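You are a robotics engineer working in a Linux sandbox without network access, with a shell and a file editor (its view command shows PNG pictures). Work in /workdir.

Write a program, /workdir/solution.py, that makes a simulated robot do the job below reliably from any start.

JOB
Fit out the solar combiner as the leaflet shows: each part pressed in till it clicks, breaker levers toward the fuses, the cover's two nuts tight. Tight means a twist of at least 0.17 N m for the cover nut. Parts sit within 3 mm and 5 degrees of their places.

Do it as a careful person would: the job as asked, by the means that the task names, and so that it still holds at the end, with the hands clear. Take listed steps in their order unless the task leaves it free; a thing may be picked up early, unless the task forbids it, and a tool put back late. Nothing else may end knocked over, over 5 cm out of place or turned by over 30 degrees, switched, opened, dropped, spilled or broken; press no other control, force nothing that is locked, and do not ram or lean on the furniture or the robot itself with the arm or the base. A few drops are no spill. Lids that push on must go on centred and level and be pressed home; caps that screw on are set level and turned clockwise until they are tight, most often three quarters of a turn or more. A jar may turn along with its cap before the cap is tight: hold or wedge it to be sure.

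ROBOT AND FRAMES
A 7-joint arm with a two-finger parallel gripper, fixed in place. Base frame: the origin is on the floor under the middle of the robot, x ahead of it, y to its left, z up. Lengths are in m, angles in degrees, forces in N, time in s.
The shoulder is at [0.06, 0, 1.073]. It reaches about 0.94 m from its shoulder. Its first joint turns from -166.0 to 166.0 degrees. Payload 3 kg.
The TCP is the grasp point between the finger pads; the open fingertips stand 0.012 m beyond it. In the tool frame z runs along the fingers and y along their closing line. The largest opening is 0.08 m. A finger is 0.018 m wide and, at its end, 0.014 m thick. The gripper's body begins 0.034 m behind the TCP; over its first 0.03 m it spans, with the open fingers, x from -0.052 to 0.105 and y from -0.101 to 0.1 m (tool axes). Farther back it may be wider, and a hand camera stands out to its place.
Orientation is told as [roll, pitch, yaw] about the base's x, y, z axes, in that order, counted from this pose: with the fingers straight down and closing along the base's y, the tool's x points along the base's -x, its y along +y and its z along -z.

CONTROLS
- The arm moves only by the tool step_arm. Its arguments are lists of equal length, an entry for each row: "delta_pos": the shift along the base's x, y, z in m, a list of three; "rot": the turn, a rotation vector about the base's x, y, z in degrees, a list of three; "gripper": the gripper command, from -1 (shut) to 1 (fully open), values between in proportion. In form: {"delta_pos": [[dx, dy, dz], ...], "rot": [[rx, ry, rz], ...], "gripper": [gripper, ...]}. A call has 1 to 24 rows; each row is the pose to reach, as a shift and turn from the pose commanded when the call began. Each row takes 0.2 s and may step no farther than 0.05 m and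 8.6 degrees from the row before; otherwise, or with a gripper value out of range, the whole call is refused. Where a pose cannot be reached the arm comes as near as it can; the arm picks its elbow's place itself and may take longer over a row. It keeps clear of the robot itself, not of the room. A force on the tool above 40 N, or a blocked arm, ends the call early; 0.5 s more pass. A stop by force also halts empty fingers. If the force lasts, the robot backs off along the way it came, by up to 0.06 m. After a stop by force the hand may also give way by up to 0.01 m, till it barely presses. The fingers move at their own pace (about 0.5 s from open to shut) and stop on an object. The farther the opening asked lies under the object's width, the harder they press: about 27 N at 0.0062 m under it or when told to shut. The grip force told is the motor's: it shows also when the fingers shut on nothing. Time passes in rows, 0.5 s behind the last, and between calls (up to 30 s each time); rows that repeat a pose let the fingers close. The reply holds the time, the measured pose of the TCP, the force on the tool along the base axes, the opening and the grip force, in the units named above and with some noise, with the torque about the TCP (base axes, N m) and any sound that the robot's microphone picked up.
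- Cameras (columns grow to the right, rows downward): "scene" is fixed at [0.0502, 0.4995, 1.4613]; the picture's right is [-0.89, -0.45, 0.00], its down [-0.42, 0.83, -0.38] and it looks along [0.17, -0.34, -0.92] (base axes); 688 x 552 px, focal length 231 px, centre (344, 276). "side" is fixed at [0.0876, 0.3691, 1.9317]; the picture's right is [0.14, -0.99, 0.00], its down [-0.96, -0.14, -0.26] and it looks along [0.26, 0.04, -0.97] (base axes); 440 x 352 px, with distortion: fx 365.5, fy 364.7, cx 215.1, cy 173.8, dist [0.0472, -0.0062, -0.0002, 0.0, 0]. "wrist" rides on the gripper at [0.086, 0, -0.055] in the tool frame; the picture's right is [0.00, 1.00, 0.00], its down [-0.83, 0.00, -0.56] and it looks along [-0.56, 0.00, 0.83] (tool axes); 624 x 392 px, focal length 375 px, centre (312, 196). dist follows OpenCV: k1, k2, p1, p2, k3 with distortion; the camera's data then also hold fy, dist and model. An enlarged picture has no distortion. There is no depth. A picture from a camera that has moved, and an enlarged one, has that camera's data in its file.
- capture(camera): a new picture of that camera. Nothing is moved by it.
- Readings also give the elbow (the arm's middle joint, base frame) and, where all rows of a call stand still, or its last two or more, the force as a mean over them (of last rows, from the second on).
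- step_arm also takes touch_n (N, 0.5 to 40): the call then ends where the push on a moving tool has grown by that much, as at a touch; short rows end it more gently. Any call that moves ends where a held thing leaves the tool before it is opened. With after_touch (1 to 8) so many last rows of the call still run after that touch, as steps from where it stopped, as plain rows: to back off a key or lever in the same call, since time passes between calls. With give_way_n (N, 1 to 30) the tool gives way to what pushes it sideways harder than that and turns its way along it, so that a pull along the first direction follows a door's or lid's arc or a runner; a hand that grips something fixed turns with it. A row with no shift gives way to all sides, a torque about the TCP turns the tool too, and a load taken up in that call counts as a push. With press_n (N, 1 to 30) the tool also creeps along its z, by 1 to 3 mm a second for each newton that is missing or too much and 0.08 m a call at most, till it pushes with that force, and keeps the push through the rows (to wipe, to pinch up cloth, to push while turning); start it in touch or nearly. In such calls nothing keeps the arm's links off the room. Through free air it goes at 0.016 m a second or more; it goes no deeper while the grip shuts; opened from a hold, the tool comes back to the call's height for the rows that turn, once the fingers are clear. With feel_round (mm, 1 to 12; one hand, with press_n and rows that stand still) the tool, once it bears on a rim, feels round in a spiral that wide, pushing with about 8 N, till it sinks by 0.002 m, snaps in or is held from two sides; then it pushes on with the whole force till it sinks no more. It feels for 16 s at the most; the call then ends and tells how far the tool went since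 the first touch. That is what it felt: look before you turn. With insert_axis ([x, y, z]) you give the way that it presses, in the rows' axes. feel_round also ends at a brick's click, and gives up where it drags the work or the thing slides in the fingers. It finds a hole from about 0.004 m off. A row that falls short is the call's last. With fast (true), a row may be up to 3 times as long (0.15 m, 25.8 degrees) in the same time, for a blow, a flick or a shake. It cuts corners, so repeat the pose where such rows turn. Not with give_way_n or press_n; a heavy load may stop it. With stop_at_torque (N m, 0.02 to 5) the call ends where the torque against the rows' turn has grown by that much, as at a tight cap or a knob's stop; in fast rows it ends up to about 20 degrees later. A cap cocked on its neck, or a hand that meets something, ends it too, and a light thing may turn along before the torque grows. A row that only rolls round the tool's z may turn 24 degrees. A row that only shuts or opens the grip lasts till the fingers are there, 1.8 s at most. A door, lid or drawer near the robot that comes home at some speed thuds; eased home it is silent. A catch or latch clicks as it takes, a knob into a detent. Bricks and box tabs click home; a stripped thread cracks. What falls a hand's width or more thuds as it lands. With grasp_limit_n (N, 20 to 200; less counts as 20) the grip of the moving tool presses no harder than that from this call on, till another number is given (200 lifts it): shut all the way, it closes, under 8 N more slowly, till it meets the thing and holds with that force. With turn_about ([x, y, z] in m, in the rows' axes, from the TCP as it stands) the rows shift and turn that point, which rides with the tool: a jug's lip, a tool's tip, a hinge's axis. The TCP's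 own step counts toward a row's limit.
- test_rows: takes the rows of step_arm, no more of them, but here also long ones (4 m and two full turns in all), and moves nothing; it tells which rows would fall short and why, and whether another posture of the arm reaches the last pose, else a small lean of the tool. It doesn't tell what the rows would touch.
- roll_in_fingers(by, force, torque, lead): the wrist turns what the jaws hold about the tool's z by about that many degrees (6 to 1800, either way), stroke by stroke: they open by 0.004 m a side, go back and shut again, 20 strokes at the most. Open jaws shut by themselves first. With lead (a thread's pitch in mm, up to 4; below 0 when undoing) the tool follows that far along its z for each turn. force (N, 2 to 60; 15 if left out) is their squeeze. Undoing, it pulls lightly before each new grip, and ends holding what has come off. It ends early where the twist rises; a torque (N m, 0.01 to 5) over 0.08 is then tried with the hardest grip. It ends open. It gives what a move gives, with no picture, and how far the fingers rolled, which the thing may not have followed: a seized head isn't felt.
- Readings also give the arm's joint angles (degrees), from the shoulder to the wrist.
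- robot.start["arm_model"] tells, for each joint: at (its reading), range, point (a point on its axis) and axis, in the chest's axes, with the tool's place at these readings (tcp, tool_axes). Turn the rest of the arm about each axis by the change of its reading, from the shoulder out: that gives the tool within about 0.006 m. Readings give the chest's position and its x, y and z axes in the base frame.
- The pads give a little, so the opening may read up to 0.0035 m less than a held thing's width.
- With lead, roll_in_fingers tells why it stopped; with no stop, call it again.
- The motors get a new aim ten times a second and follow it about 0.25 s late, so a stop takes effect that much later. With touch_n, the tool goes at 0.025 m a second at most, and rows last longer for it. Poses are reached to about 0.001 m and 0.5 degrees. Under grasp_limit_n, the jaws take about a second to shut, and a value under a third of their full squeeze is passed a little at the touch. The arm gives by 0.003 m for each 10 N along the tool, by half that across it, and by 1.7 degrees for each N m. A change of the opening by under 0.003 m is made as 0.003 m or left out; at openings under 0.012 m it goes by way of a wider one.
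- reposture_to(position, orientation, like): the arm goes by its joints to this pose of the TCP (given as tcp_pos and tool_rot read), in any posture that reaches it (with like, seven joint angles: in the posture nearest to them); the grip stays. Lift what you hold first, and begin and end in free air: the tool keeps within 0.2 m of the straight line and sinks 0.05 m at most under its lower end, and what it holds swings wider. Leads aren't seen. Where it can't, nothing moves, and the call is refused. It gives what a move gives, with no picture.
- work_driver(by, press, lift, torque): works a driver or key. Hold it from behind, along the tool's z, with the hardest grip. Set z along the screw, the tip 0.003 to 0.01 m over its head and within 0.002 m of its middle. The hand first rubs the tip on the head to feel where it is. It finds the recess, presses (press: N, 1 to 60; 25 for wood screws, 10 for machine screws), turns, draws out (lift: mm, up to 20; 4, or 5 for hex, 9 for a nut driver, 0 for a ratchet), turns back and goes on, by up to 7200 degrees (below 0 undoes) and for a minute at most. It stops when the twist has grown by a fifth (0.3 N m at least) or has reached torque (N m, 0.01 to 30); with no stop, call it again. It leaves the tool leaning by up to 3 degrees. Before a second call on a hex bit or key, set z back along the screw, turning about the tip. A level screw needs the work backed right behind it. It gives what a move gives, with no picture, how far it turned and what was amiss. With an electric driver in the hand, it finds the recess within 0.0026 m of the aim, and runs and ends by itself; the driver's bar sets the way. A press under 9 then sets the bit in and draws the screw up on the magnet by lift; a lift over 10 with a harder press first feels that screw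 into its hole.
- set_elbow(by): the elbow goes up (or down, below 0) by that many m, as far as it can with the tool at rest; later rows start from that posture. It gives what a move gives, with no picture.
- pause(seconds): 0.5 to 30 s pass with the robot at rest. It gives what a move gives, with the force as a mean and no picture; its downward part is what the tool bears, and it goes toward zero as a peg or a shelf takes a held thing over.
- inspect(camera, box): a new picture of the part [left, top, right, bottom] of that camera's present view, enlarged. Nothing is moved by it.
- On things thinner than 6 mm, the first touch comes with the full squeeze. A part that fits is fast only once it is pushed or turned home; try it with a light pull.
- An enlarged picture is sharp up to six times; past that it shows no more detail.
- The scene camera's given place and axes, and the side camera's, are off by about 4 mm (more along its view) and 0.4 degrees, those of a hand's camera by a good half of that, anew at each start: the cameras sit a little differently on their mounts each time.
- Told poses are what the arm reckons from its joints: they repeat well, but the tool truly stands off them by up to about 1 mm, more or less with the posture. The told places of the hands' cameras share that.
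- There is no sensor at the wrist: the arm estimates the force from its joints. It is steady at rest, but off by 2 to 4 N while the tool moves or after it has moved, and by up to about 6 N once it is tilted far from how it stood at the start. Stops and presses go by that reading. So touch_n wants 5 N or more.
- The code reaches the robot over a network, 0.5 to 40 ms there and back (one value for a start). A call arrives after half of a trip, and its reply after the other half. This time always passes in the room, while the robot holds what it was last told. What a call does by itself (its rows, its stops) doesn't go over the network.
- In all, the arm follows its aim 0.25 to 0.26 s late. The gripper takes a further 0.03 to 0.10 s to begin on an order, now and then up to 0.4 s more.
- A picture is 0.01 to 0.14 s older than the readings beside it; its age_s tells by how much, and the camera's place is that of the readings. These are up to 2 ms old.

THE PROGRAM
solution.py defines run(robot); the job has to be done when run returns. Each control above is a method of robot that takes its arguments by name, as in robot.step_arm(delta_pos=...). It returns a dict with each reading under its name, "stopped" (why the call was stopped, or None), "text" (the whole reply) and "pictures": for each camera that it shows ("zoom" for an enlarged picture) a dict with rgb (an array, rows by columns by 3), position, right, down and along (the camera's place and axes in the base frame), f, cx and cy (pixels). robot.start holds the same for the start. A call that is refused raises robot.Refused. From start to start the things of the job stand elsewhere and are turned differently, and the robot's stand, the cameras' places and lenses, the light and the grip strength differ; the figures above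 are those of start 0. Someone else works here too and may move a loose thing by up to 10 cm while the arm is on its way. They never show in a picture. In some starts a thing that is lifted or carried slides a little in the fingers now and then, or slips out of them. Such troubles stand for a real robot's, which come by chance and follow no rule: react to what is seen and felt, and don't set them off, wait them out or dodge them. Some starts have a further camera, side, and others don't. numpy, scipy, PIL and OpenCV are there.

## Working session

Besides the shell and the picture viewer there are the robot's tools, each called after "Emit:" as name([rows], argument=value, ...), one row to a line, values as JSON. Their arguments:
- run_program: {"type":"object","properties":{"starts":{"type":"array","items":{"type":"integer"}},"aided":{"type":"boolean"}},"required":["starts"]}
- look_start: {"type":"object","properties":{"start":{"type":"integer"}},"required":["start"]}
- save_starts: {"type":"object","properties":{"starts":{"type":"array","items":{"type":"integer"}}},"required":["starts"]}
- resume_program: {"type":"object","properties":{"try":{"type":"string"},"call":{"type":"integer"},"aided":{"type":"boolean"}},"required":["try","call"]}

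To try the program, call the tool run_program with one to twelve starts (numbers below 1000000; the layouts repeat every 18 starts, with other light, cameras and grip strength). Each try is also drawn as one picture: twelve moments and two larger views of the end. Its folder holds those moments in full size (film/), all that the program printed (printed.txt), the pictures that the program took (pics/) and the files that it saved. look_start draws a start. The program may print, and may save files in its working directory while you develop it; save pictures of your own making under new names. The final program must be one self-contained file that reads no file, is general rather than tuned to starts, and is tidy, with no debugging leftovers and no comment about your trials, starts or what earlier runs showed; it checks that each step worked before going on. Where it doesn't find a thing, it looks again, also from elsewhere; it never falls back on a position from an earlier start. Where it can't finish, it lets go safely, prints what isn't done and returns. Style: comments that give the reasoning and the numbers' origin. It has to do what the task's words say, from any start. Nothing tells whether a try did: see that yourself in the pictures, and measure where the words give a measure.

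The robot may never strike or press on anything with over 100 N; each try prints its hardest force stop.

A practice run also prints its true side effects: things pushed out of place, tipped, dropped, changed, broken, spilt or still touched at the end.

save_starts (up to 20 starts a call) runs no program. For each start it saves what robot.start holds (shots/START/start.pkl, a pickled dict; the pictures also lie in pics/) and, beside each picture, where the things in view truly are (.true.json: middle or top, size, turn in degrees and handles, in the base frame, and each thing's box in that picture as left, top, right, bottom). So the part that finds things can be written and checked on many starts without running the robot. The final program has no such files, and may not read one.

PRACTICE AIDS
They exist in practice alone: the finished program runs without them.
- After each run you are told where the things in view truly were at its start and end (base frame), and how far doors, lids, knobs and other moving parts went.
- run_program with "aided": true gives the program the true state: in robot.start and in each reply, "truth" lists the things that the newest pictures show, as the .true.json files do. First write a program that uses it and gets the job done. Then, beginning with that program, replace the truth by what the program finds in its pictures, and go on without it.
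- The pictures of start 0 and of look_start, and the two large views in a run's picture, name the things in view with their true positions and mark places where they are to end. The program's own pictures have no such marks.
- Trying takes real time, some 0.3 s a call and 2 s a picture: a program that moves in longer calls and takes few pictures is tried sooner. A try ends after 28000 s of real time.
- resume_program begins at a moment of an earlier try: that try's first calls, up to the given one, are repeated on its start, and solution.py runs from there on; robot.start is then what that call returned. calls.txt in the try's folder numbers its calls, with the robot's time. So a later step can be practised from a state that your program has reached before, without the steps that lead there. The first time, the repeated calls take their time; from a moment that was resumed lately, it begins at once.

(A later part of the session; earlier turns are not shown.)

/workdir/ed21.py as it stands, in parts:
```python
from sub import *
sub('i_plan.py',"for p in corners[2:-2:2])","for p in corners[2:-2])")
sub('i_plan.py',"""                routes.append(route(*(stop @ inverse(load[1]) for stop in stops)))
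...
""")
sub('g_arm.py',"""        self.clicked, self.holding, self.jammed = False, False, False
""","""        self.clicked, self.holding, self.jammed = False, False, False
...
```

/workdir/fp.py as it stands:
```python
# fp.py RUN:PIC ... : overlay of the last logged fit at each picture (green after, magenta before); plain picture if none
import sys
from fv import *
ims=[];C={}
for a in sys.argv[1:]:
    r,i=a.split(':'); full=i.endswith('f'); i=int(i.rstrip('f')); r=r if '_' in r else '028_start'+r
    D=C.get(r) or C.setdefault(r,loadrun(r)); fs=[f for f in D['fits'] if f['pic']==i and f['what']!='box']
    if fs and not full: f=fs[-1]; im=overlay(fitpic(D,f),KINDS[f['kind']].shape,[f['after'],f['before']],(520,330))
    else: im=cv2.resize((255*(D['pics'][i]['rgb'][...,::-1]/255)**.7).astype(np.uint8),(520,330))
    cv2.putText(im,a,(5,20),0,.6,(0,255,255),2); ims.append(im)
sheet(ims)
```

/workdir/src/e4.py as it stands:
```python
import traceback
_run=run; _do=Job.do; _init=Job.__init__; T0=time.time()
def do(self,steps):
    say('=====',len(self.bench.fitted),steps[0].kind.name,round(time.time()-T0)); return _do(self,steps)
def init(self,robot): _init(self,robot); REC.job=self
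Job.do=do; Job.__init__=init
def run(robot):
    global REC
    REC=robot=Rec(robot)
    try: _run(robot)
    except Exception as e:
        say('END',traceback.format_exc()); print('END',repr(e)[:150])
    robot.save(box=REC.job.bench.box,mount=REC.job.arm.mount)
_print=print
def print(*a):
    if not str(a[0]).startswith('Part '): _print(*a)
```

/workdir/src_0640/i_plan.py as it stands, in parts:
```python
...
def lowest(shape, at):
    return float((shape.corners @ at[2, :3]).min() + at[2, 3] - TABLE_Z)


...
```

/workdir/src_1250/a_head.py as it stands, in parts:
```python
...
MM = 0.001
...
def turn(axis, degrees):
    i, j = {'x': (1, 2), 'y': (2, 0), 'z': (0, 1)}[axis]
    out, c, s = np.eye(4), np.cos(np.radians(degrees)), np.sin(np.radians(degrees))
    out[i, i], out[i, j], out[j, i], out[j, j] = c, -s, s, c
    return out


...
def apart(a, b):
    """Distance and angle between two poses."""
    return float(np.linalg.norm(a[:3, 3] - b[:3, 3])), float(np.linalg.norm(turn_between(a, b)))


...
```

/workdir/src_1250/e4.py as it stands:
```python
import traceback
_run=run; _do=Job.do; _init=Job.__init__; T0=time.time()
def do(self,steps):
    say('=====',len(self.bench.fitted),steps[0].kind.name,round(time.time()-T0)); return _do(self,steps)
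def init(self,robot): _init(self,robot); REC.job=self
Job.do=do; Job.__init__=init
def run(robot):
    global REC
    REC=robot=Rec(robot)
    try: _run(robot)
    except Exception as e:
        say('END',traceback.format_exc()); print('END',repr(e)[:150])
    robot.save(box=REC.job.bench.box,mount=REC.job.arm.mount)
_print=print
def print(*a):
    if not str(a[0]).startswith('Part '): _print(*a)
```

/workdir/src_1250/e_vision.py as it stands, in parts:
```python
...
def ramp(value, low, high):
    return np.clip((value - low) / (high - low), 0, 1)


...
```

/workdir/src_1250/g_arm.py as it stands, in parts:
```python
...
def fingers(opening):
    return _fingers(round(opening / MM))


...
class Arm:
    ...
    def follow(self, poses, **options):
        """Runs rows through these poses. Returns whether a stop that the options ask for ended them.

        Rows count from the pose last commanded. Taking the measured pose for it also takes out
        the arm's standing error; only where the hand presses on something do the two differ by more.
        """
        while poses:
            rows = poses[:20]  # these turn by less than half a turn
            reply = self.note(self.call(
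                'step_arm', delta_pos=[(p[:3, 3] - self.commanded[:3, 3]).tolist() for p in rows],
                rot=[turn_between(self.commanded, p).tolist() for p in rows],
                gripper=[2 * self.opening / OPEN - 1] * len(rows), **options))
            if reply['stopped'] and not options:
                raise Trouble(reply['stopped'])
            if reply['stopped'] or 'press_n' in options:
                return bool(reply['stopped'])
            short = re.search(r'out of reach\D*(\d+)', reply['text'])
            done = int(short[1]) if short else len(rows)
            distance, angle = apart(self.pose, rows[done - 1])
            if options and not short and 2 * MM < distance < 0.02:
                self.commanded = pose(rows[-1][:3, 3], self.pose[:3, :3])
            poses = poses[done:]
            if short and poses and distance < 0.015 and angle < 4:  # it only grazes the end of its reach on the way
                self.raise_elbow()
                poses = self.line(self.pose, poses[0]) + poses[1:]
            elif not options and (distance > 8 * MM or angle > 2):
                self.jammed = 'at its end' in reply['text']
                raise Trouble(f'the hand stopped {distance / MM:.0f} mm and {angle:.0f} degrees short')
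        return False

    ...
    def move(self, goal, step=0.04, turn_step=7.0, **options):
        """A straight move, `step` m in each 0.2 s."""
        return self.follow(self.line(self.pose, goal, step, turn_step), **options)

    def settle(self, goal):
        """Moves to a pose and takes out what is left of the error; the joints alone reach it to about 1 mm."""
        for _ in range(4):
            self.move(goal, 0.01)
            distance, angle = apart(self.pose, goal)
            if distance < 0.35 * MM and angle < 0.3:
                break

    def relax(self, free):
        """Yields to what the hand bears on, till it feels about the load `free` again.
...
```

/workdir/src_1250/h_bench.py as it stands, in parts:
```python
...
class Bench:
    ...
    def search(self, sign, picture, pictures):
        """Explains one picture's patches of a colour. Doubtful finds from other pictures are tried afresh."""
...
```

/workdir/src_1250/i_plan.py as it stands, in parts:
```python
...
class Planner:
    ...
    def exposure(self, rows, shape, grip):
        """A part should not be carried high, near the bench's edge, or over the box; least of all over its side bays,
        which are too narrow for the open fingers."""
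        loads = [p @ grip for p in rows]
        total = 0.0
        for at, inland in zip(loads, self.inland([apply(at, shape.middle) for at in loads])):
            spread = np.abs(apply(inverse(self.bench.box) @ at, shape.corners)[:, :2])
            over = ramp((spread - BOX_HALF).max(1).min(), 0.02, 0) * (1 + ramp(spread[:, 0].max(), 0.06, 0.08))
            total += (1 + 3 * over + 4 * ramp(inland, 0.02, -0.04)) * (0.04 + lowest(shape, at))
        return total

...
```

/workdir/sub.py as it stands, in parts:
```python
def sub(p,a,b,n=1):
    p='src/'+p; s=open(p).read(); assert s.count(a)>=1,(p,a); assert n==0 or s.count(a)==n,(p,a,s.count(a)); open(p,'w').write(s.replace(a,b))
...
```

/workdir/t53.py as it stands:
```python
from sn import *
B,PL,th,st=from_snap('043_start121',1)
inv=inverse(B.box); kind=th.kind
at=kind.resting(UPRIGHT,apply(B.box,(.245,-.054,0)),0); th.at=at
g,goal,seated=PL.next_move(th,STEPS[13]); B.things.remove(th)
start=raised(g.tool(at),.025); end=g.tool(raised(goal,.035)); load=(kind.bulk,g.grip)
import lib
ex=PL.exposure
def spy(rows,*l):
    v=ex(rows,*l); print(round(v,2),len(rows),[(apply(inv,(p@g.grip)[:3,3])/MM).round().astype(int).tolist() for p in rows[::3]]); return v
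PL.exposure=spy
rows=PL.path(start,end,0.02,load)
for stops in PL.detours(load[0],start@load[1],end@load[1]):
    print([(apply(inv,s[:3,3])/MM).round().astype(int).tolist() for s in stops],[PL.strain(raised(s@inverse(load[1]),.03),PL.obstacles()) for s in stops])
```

```bash
cd /workdir && python3 - <<'E'
from sub import *
sub('i_plan.py','''        """A part should not be carried high, near the bench's edge, or over the box; least of all over its side bays,
        which are too narrow for the open fingers."""''','''        """A part should not be carried high, near the bench's edge, far out where the hand can hardly lean, or over
        the box; least of all over its side bays, which are too narrow for the open fingers."""''')
sub('i_plan.py','''            total += (1 + 3 * over + 4 * ramp(inland, 0.02, -0.04)) * (0.04 + lowest(shape, at))''','''            far = ramp(np.linalg.norm(at[:2, 3] - self.chain.shoulder[:2]), 0.62, 0.78)
            total += (1 + 3 * over + 3 * far + 4 * ramp(inland, 0.02, -0.04)) * (0.04 + lowest(shape, at))''')
E
./build.sh src/x_dev.py src/e4.py; python3 t53.py | head -9 | cut -c1-60
for s in 114 117 119 124; do echo "== $s"; grep -h "RESEAT\|PUSHED" runs/043_start$s/trace.txt | tr '\n' ';' | sed 's/## //g' | cut -c1-500; echo; done
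for s in 115 116 124 125; do echo "== $s"; grep -B3 -h "passed its lim" runs/043_start$s/trace.txt | cut -c1-190 | head -5; done
```

```text
11.05 15 [[245, -54, 36], [196, -34, 95], [111, -8, 131], [4
12.93 17 [[245, -54, 35], [194, -31, 94], [105, -3, 144], [-
14.1 22 [[245, -54, 34], [188, -47, 98], [96, -47, 131], [-9
10.77 14 [[245, -54, 53], [182, -12, 136], [85, 11, 142], [-
11.88 19 [[245, -54, 47], [192, -102, 114], [162, -103, 136]
13.87 19 [[245, -54, 35], [191, -51, 97], [104, -57, 125], [
10.72 18 [[245, -54, 47], [192, -102, 114], [122, -128, 136]
16.43 19 [[245, -54, 34], [188, -1, 92], [123, 47, 125], [33
16.1 20 [[245, -54, 41], [217, 29, 88], [176, 110, 136], [85
== 114
PUSHED 1.2 True;RESEAT yellow fuse;PUSHED 0.1 False;RESEAT yellow fuse;PUSHED 0.4 False;RESEAT blue fuse;PUSHED 0.2 False;RESEAT blue fuse;PUSHED 0.3 False;RESEAT breaker;PUSHED -0.8 False;RESEAT red plug;PUSHED -0.1 False;RESEAT breaker;PUSHED -0.5 False;RESEAT green plug;PUSHED -0.2 False;RESEAT breaker;PUSHED -0.5 False;RESEAT red plug;PUSHED -0.2 False;RESEAT comb bar;PUSHED 1.2 False;

== 117
PUSHED 1.1 True;RESEAT yellow fuse;PUSHED 0.0 False;RESEAT yellow fuse;PUSHED 0.1 False;RESEAT blue fuse;PUSHED 0.1 False;RESEAT blue fuse;PUSHED 0.3 False;RESEAT breaker;PUSHED -0.7 False;RESEAT red plug;PUSHED 0.0 False;RESEAT green plug;PUSHED -0.4 False;RESEAT breaker;PUSHED -0.8 False;RESEAT red plug;PUSHED -0.4 False;RESEAT comb bar;PUSHED 1.1 False;

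== 119
PUSHED 1.1 True;RESEAT yellow fuse;PUSHED 0.1 False;RESEAT yellow fuse;PUSHED -0.3 False;RESEAT blue fuse;PUSHED 0.3 False;RESEAT blue fuse;PUSHED 0.2 False;RESEAT breaker;PUSHED -0.7 False;RESEAT red plug;PUSHED -0.5 False;RESEAT breaker;PUSHED -0.8 False;RESEAT green plug;PUSHED -0.3 False;RESEAT breaker;PUSHED -0.7 False;RESEAT red plug;PUSHED -0.3 False;RESEAT comb bar;PUSHED 0.8 False;

== 124
PUSHED 1.2 True;RESEAT yellow fuse;PUSHED 0.1 False;RESEAT yellow fuse;PUSHED 0.2 False;RESEAT blue fuse;PUSHED 0.4 False;RESEAT blue fuse;PUSHED 0.1 False;RESEAT breaker;PUSHED -0.6 False;RESEAT red plug;PUSHED -0.0 False;RESEAT green plug;PUSHED -0.4 False;RESEAT breaker;PUSHED -0.6 False;RESEAT red plug;PUSHED -0.2 False;RESEAT comb bar;PUSHED 1.3 False;

== 115
[276] t440.7  (1, [0.3, -0.2, 0.4])  z0.8613 F[0.5, 1.4, 1.9] M[-0.08, -0.05, 0.13] w0.0 g28.4  || p[0.4393, 0.4529, 0.8613] r[-0.3, 0.0, -135.0] j[37, 25, 14, 118, -9, 37, -169]
[277] t441.5  (1, [0.3, -0.0, -0.6])  z0.8601 F[0.0, 1.3, 2.0] M[0.09, -0.05, 0.08] w0.0 g28.1  || p[0.4396, 0.4528, 0.8601] r[-0.3, 0.0, -135.0] j[37, 25, 14, 118, -9, 37, -169]
[278] t442.2  (1, [-0.0, 0.1, 0.6])  z0.8614 F[-0.1, 0.9, 1.3] M[0.17, -0.14, 0.07] w0.0 g28.1  || p[0.4396, 0.4528, 0.8614] r[0.2, 0.5, -135.1] j[37, 25, 13, 119, -10, 37, -168]
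[279] t445.3  (14, [-0.0, 0.1, -27.7]) {'touch_n': 30} z0.8467 F[-2.4, 0.5, 4.7] M[0.23, 0.13, 0.03] w0.0002 g1.0 ['heard: snap', 'stops so far: 1, the hardest at 40 N', 'stopped in row 13: 
== 116
[419] t666.8  (1, [0.6, -0.5, 0.7])  z0.8299 F[-2.6, 0.7, -0.8] M[-0.03, -0.32, -0.15] w0.0494 g43.4  || p[0.32, 0.3981, 0.8299] r[0.3, -0.4, -134.9] j[14, 20, 39, 140, -29, 27, -148]
[420] t667.5  (1, [-0.3, 0.5, -0.4])  z0.8297 F[-2.7, 0.3, -1.3] M[0.05, -0.21, 0.0] w0.0494 g43.3  || p[0.3201, 0.3981, 0.8297] r[-0.1, -0.7, -135.4] j[14, 20, 39, 140, -28, 27, -148]
[421] t672.0  (20, [-0.3, 0.4, -39.3]) {'touch_n': 26} z0.7971 F[-6.1, -9.5, 19.2] M[0.36, 0.06, -0.12] w0.0494 g43.1 ['heard: snap'] || p[0.3196, 0.3975, 0.7971] r[0.0, -0.2, -135.3] j[19, 
[422] t673.3  (3, [-0.0, 0.1, -5.9]) {'touch_n': 26} z0.797 F[-1.4, -2.6, 1.3] M[0.03, -0.26, -0.21] w0.0494 g43.5 ['stops so far: 1, the hardest at 40 N', 'stopped in row 3: the force on th
== 124
[274] t436.9  (2, [0.5, 0.2, -19.7])  z0.8563 F[0.2, 0.1, 14.1] M[0.17, 0.13, -0.07] w0.0189 g37.7  || p[0.4612, -0.4466, 0.8563] r[0.5, -36.5, 134.2] j[-61, 50, 18, 76, -13, 93, -174]
[275] t437.6  (1, [-2.1, 1.2, -6.5])  z0.8556 F[5.8, -3.0, 23.3] M[0.11, 0.17, -0.07] w0.0189 g37.9  || p[0.4621, -0.4474, 0.8556] r[0.5, -36.2, 134.6] j[-61, 50, 18, 76, -14, 93, -175]
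[276] t438.4  (1, [-3.0, 2.0, -5.8])  z0.8548 F[9.7, -6.5, 30.2] M[0.12, 0.14, -0.06] w0.0192 g37.9  || p[0.4621, -0.4477, 0.8548] r[-0.3, -35.7, 135.1] j[-61, 49, 19, 77, -13, 92, -175]
[277] t439.2  (1, [-3.0, 2.3, -5.0])  z0.8534 F[-2.2, -0.4, -0.6] M[0.13, -0.2, -0.28] w0.0192 g38.6 ['stops so far: 1, the hardest at 40 N', 'stopped in row 1: the force on the tool passed 
## TROUBLE stopped in row 1: the force on the tool passed its limit at 40 N (the readings are from after the stop); the commanded pose is now the measured one
== 125
[447] t825.7  (1, [0.0, 0.0, 0.0])  z0.8588 F[0.1, -0.3, 0.2] M[0.14, -0.11, 0.01] w0.0339 g0.0  || p[0.3554, 0.4369, 0.8588] r[1.3, 2.6, 14.2] j[38, 18, 17, 131, -4, 33, 44]
[448] t830.2  (20, [0.0, 0.0, 0.0])  z0.8591 F[-1.8, -0.3, -0.1] M[0.24, -0.18, 0.05] w0.0339 g0.0  || p[0.3552, 0.4377, 0.8591] r[0.0, -2.9, 170.6] j[10, 24, 44, 130, -24, 36, -99]
[449] t830.9  (1, [0.2, -0.8, -0.3])  z0.858 F[0.4, -0.2, 0.0] M[0.19, 0.01, 0.02] w0.0339 g0.0  || p[0.3553, 0.4366, 0.858] r[-0.3, -2.7, 177.8] j[9, 25, 45, 130, -26, 36, -105]
[450] t834.4 roll_in_fingers  {'by': 90, 'force': 60, 'torque': 0.32, 'lead': 1.0} z0.859 F[0.1, -0.2, 1.3] M[0.17, 0.06, 0.12] w0.0307 g0.0 ['stops so far: 1, the hardest at 40 N', 'stopped
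```

```bash
cd /workdir && sed -n '/^\[266\]/,/^\[279\]/p' runs/043_start124/trace.txt | cut -c1-200; grep "^\[44[5-6]\]\|^\[45[0-9]\]" runs/043_start125/trace.txt | sed 's/||.*//' | cut -c1-420
```

```text
[266] capture pic 79
## hover (np.float64(0.69), '[0.0, 0.2, -0.5][0.6, -0.2, -0.2]', 'true-est [0.0, 0.4, -0.0] z 0.746 tilt 90')
## two views 0.67 0.67
[267] t426.7  (16, [-14.8, -28.1, -68.3]) {'touch_n': 8} z0.7556 F[-1.8, 2.0, -0.9] M[-0.15, -0.01, 0.25] w0.0422 g0.2  || p[0.4793, -0.0627, 0.7556] r[0.4, 50.1, 62.7] j[7, 34, -2, 127, -46, 61, -19]
[268] t427.6  (1, [0.0, 0.0, 0.0])  z0.7565 F[-2.9, 2.0, 0.3] M[-0.25, -0.04, 0.2] w0.0189 g37.7  || p[0.48, -0.0624, 0.7565] r[0.0, 50.0, 62.4] j[7, 34, -2, 128, -46, 61, -18]
[269] t428.7  (3, [3.9, 7.5, 23.1])  z0.7795 F[-1.1, 0.7, -3.4] M[-0.24, 0.15, 0.04] w0.0189 g38.0  || p[0.484, -0.0554, 0.7795] r[0.1, 49.9, 62.5] j[8, 31, -1, 128, -44, 64, -20]
[270] capture pic 80
## grip 0.86 0.86  [-0.2, 0.6, -0.7][1.1, 0.1, 0.0] true-est [-0.3, 0.4, -0.3] z 0.769 tilt 90
[271] t434.1  (20, [87.0, -292.6, 96.5])  z0.8761 F[-1.7, 0.6, -0.4] M[0.05, -0.09, -0.09] w0.0189 g38.2  || p[0.5713, -0.3481, 0.8761] r[-0.6, -39.1, 135.3] j[-50, 55, 22, 66, -9, 101, -164]
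[272] t435.9  (6, [-111.6, -97.7, -6.1])  z0.8695 F[-3.0, 1.7, -1.3] M[-0.02, -0.31, -0.13] w0.0189 g38.2  || p[0.4586, -0.4456, 0.8695] r[-0.1, -38.6, 135.1] j[-61, 50, 19, 74, -13, 97, -175]
[273] capture pic 81
## grip 0.8 0.8  [0.1, 1.8, -0.0][3.6, -0.2, 0.0] true-est [-0.6, -1.5, -0.6] z 0.847 tilt 3
## box 0.0 [0.0, 0.0, 0.0][0.0, 0.0, 0.0]
[274] t436.9  (2, [0.5, 0.2, -19.7])  z0.8563 F[0.2, 0.1, 14.1] M[0.17, 0.13, -0.07] w0.0189 g37.7  || p[0.4612, -0.4466, 0.8563] r[0.5, -36.5, 134.2] j[-61, 50, 18, 76, -13, 93, -174]
[275] t437.6  (1, [-2.1, 1.2, -6.5])  z0.8556 F[5.8, -3.0, 23.3] M[0.11, 0.17, -0.07] w0.0189 g37.9  || p[0.4621, -0.4474, 0.8556] r[0.5, -36.2, 134.6] j[-61, 50, 18, 76, -14, 93, -175]
[276] t438.4  (1, [-3.0, 2.0, -5.8])  z0.8548 F[9.7, -6.5, 30.2] M[0.12, 0.14, -0.06] w0.0192 g37.9  || p[0.4621, -0.4477, 0.8548] r[-0.3, -35.7, 135.1] j[-61, 49, 19, 77, -13, 92, -175]
[277] t439.2  (1, [-3.0, 2.3, -5.0])  z0.8534 F[-2.2, -0.4, -0.6] M[0.13, -0.2, -0.28] w0.0192 g38.6 ['stops so far: 1, the hardest at 40 N', 'stopped in row 1: the force on the tool passed its limit 
## TROUBLE stopped in row 1: the force on the tool passed its limit at 40 N (the readings are from after the stop); the commanded pose is now the measured one
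[278] t440.1  (2, [0.0, 0.0, 20.0])  z0.8729 F[-2.8, 0.7, -2.8] M[0.18, -0.09, -0.22] w0.0192 g37.6 ['stops so far: 1, the hardest at 40 N'] || p[0.4614, -0.447, 0.8729] r[0.3, -36.4, 134.8] j[-61, 48
## LAYDOWN 51 [628.6, -162.9, 745.6][-78.7, 45.3, -47.3]
[279] t445.4  (20, [192.7, 252.8, -50.6])  z0.8228 F[-1.1, 2.4, -1.7] M[-0.29, -0.06, 0.04] w0.0192 g38.0 ['stops so far: 1, the hardest at 40 N'] || p[0.6541, -0.1944, 0.8228] r[-0.4, 20.7, 66.7] j[-
[445] t787.0  (11, [0.0, 0.0, 0.0])  z0.8607 F[0.1, -0.7, 0.7] M[0.26, 0.04, -0.06] w0.0339 g0.0  
[446] t825.0 roll_in_fingers  {'by': 800, 'force': 15, 'torque': 0.24, 'lead': 1.0} z0.8588 F[0.2, -0.4, 0.3] M[0.14, -0.1, 0.01] w0.0339 g0.0 ['fingers rolled: 542.0', 'strokes: 5', 'stopped: the twist at the wrist rose to the torque asked for'] 
[450] t834.4 roll_in_fingers  {'by': 90, 'force': 60, 'torque': 0.32, 'lead': 1.0} z0.859 F[0.1, -0.2, 1.3] M[0.17, 0.06, 0.12] w0.0307 g0.0 ['stops so far: 1, the hardest at 40 N', 'stopped: the force on the tool passed its limit at 40 N (the readings are from after the stop); the commanded pose is now the measured one', 'fingers rolled: 1.0', 'strokes: 1'] 
[451] t835.3  (1, [0.0, 0.0, 0.0])  z0.8592 F[-0.7, -0.7, 0.0] M[0.28, -0.02, 0.13] w0.0336 g0.1 ['stops so far: 1, the hardest at 40 N'] 
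[452] t836.4  (3, [0.0, 0.0, 0.0])  z0.8591 F[0.8, 0.8, -0.3] M[0.02, -0.01, 0.06] w0.0336 g0.0 ['stops so far: 1, the hardest at 40 N'] 
[453] t847.7 roll_in_fingers  {'by': 90, 'force': 60, 'torque': 0.24, 'lead': 1.0} z0.8591 F[2.1, -0.2, 0.7] M[0.07, 0.05, -0.03] w0.0326 g0.1 ['stops so far: 1, the hardest at 40 N', 'fingers rolled: 2.0', 'strokes: 2', 'stopped: the twist at the wrist rose to the torque asked for'] 
[454] t848.4  (1, [0.0, 0.0, 0.0])  z0.8592 F[2.1, -0.3, 0.7] M[0.07, 0.05, -0.03] w0.0326 g0.0 ['stops so far: 1, the hardest at 40 N'] 
[455] t849.1  (1, [0.0, 0.0, 0.0])  z0.8594 F[0.9, 0.2, -0.3] M[0.12, -0.04, -0.07] w0.0326 g0.1 ['stops so far: 1, the hardest at 40 N'] 
[456] t849.9  (1, [0.0, 0.0, 0.0])  z0.8593 F[0.9, 0.3, -0.3] M[0.12, -0.04, -0.06] w0.0326 g0.0 ['stops so far: 1, the hardest at 40 N'] 
[457] t851.4  (5, [0.0, 0.0, 60.0])  z0.9195 F[-0.2, 0.3, 0.3] M[0.19, -0.09, 0.03] w0.0326 g0.0 ['stops so far: 1, the hardest at 40 N'] 
[458] capture pic 118
[459] t856.3  (20, [-2.4, 189.1, 12.9])  z0.9326 F[-0.4, -1.7, -1.0] M[0.14, 0.04, 0.19] w0.0797 g0.0 ['stops so far: 1, the hardest at 40 N'] 
```

```bash
cd /workdir && python3 fp.py 043_start124:81f 043_start124:81 043_start124:82f; awk '/^## =====/{f=($3==6)} f' runs/043_start124/trace.txt | grep "^##" | cut -c1-150 | head -50; grep -h "^## box" runs/04[0-3]_start*/trace.txt | awk '$3<0.5' | wc -l
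```

```text
## ===== 6 comb bar 375
## examined comb bar [(np.float64(0.63), 'true-est [-5.1, 2.6, -15.5] z 0.746 tilt 90')]
## move comb bar 0 0 20 True from [-214.0, -172.0, 21.0]
## hover (np.float64(0.32), '[-0.9, 0.1, -0.2][-0.7, 0.0, 0.1]', 'true-est [-5.2, 1.7, -15.2] z 0.746 tilt 90')
## two views 0.47 0.47
## TROUBLE the fingers missed the comb bar
## examined comb bar [(np.float64(0.66), 'true-est [0.5, 0.5, 0.0] z 0.746 tilt 90')]
## move comb bar 50 -40 20 True from [-219.0, -170.0, 6.0]
## hover (np.float64(0.69), '[0.0, 0.2, -0.5][0.6, -0.2, -0.2]', 'true-est [0.0, 0.4, -0.0] z 0.746 tilt 90')
## two views 0.67 0.67
## grip 0.86 0.86  [-0.2, 0.6, -0.7][1.1, 0.1, 0.0] true-est [-0.3, 0.4, -0.3] z 0.769 tilt 90
## grip 0.8 0.8  [0.1, 1.8, -0.0][3.6, -0.2, 0.0] true-est [-0.6, -1.5, -0.6] z 0.847 tilt 3
## box 0.0 [0.0, 0.0, 0.0][0.0, 0.0, 0.0]
## TROUBLE stopped in row 1: the force on the tool passed its limit at 40 N (the readings are from after the stop); the commanded pose is now the meas
## LAYDOWN 51 [628.6, -162.9, 745.6][-78.7, 45.3, -47.3]
## grip 0.54 0.92 SLID [-0.3, 9.9, 3.6][12.9, -0.0, 0.2] true-est [-0.5, -0.1, 1.1] z 0.775 tilt 76
## LAYDOWN 54 [636.6, -170.6, 744.5][-79.1, 21.3, -24.6]
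## grip 0.91 0.91  [0.1, -0.3, 0.4][-0.3, -0.0, -0.1] true-est [-0.1, 0.2, 1.1] z 0.781 tilt 79
## examined comb bar [(np.float64(0.57), 'true-est [0.1, 0.3, 0.0] z 0.746 tilt 90')]
## move comb bar 0 0 20 False from [-293.0, 6.0, 6.0]
## hover (np.float64(0.81), '[0.1, -0.1, 0.6][-0.6, -0.1, -0.0]', 'true-est [0.8, 0.5, 0.1] z 0.746 tilt 90')
## grip 0.91 0.91  [-0.3, -0.7, 0.2][-1.4, 0.2, 0.2] true-est [1.5, 0.3, -0.2] z 0.771 tilt 90
## grip 0.91 0.91  [-0.3, -0.8, 0.1][-1.4, 0.2, 0.3] true-est [1.0, 0.5, 0.5] z 0.767 tilt 89
## move comb bar 50 -40 20 True from [-295.0, 5.0, 6.0]
## hover (np.float64(0.7), '[-0.3, 0.1, -1.1][0.4, 0.3, 0.1]', 'true-est [-0.2, 0.6, -0.0] z 0.746 tilt 90')
## grip 0.92 0.92  [-0.1, 0.1, 0.6][1.0, -0.1, -0.1] true-est [0.1, 0.0, 0.2] z 0.769 tilt 90
## grip 0.85 0.85  [0.1, 0.4, 0.8][0.5, -0.2, -0.1] true-est [-0.2, 0.5, -0.8] z 0.846 tilt 1
## box 0.0 [0.0, 0.0, 0.0][0.0, 0.0, 0.0]
## grip 0.87 0.87  [0.0, -0.3, 0.6][-1.4, -0.0, 0.1] true-est [-0.0, 1.1, -0.6] z 0.826 tilt 1
## box 0.0 [0.0, 0.0, 0.0][0.0, 0.0, 0.0]
## down [-0.4, -0.1, 5.3][0.2, 0.3, 0.0] False
## PUSHED 1.2 True
## left true-est [0.5, 0.9, 0.4] z 0.813 tilt 0
208
```

View /workdir/v/p.png

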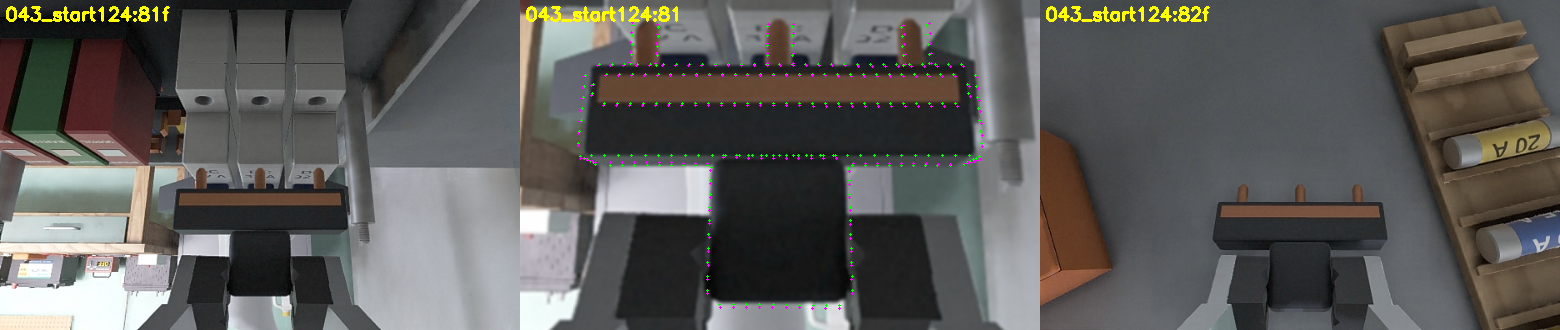

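```bash
cd /workdir && python3 - <<'E'
import re,glob,numpy as np
v=[]
for f in glob.glob('runs/04[0-3]_start*/trace.txt'):
    L=open(f).read().split('\n'); lastF=None
    for i,l in enumerate(L):
        m=re.search(r' F\[([^\]]*)\]',l)
        if l.startswith('## box'):
            for k in L[i+1:i+5]:
                mm=re.search(r' F\[([^\]]*)\]',k)
                if not mm or 'touch_n' in k: break
                v.append(np.linalg.norm(np.array(eval(mm[1]))-lastF))
        if m: lastF=np.array(eval(m[1]))
v=np.array(v); print(len(v),np.percentile(v,[50,90,99,99.9]).round(1),np.sort(v)[-12:].round(1))
E
```

```text
2542 [1.4 2.4 3.7 9.8] [ 4.   4.1  4.1  4.2  4.2  4.2  4.3  4.4  4.6 15.8 26.5 34.9]
```

```bash
cd /workdir && python3 - <<'E'
from sub import *
sub('g_arm.py','''        for _ in range(4):
            self.move(goal, 0.01)
            distance, angle = apart(self.pose, goal)
            if distance < 0.35 * MM and angle < 0.3:
                break
''','''        free = self.load
        for _ in range(4):
            self.move(goal, 0.01)
            if np.linalg.norm((self.load - free)[0]) > 8:  # twice the reading's error: it has met something
                self.relax(free)
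                break
            distance, angle = apart(self.pose, goal)
            if distance < 0.35 * MM and angle < 0.3:
                break
''')
sub('g_arm.py','''            rows = poses[:20]  # these turn by less than half a turn
''','''            # 20 rows turn by less than half a turn. A touch counts from a call's beginning, so those calls take all 24.
            rows = poses[:24 if options else 20]
''')
E
./build.sh src/x_dev.py src/e4.py; cat src/e4.py; cat final.sh; grep -n "settle" src/j_job.py
```

```text
import traceback
_run=run; _do=Job.do; _init=Job.__init__; T0=time.time()
def do(self,steps):
    say('=====',len(self.bench.fitted),steps[0].kind.name,round(time.time()-T0)); return _do(self,steps)
def init(self,robot): _init(self,robot); REC.job=self
Job.do=do; Job.__init__=init
def run(robot):
    global REC
    REC=robot=Rec(robot)
    try: _run(robot)
    except Exception as e:
        say('END',traceback.format_exc()); print('END',repr(e)[:150])
    robot.save(box=REC.job.bench.box,mount=REC.job.arm.mount)
_print=print
def print(*a):
    if not str(a[0]).startswith('Part '): _print(*a)
#!/bin/sh
# the self-contained program, without development lines
cd /workdir
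cat src/[a-w]_*.py | grep -v '# dev$' > solution.py
python3 -c "import ast;ast.parse(open('solution.py').read())"
python3 -m pyflakes solution.py 2>/dev/null; wc -l solution.py; awk 'length>125' solution.py | wc -l
405:        arm.settle(self.grasp.tool(raised(goal, step.entry + above)))
441:        arm.settle(raised(tool, 0.015))
```

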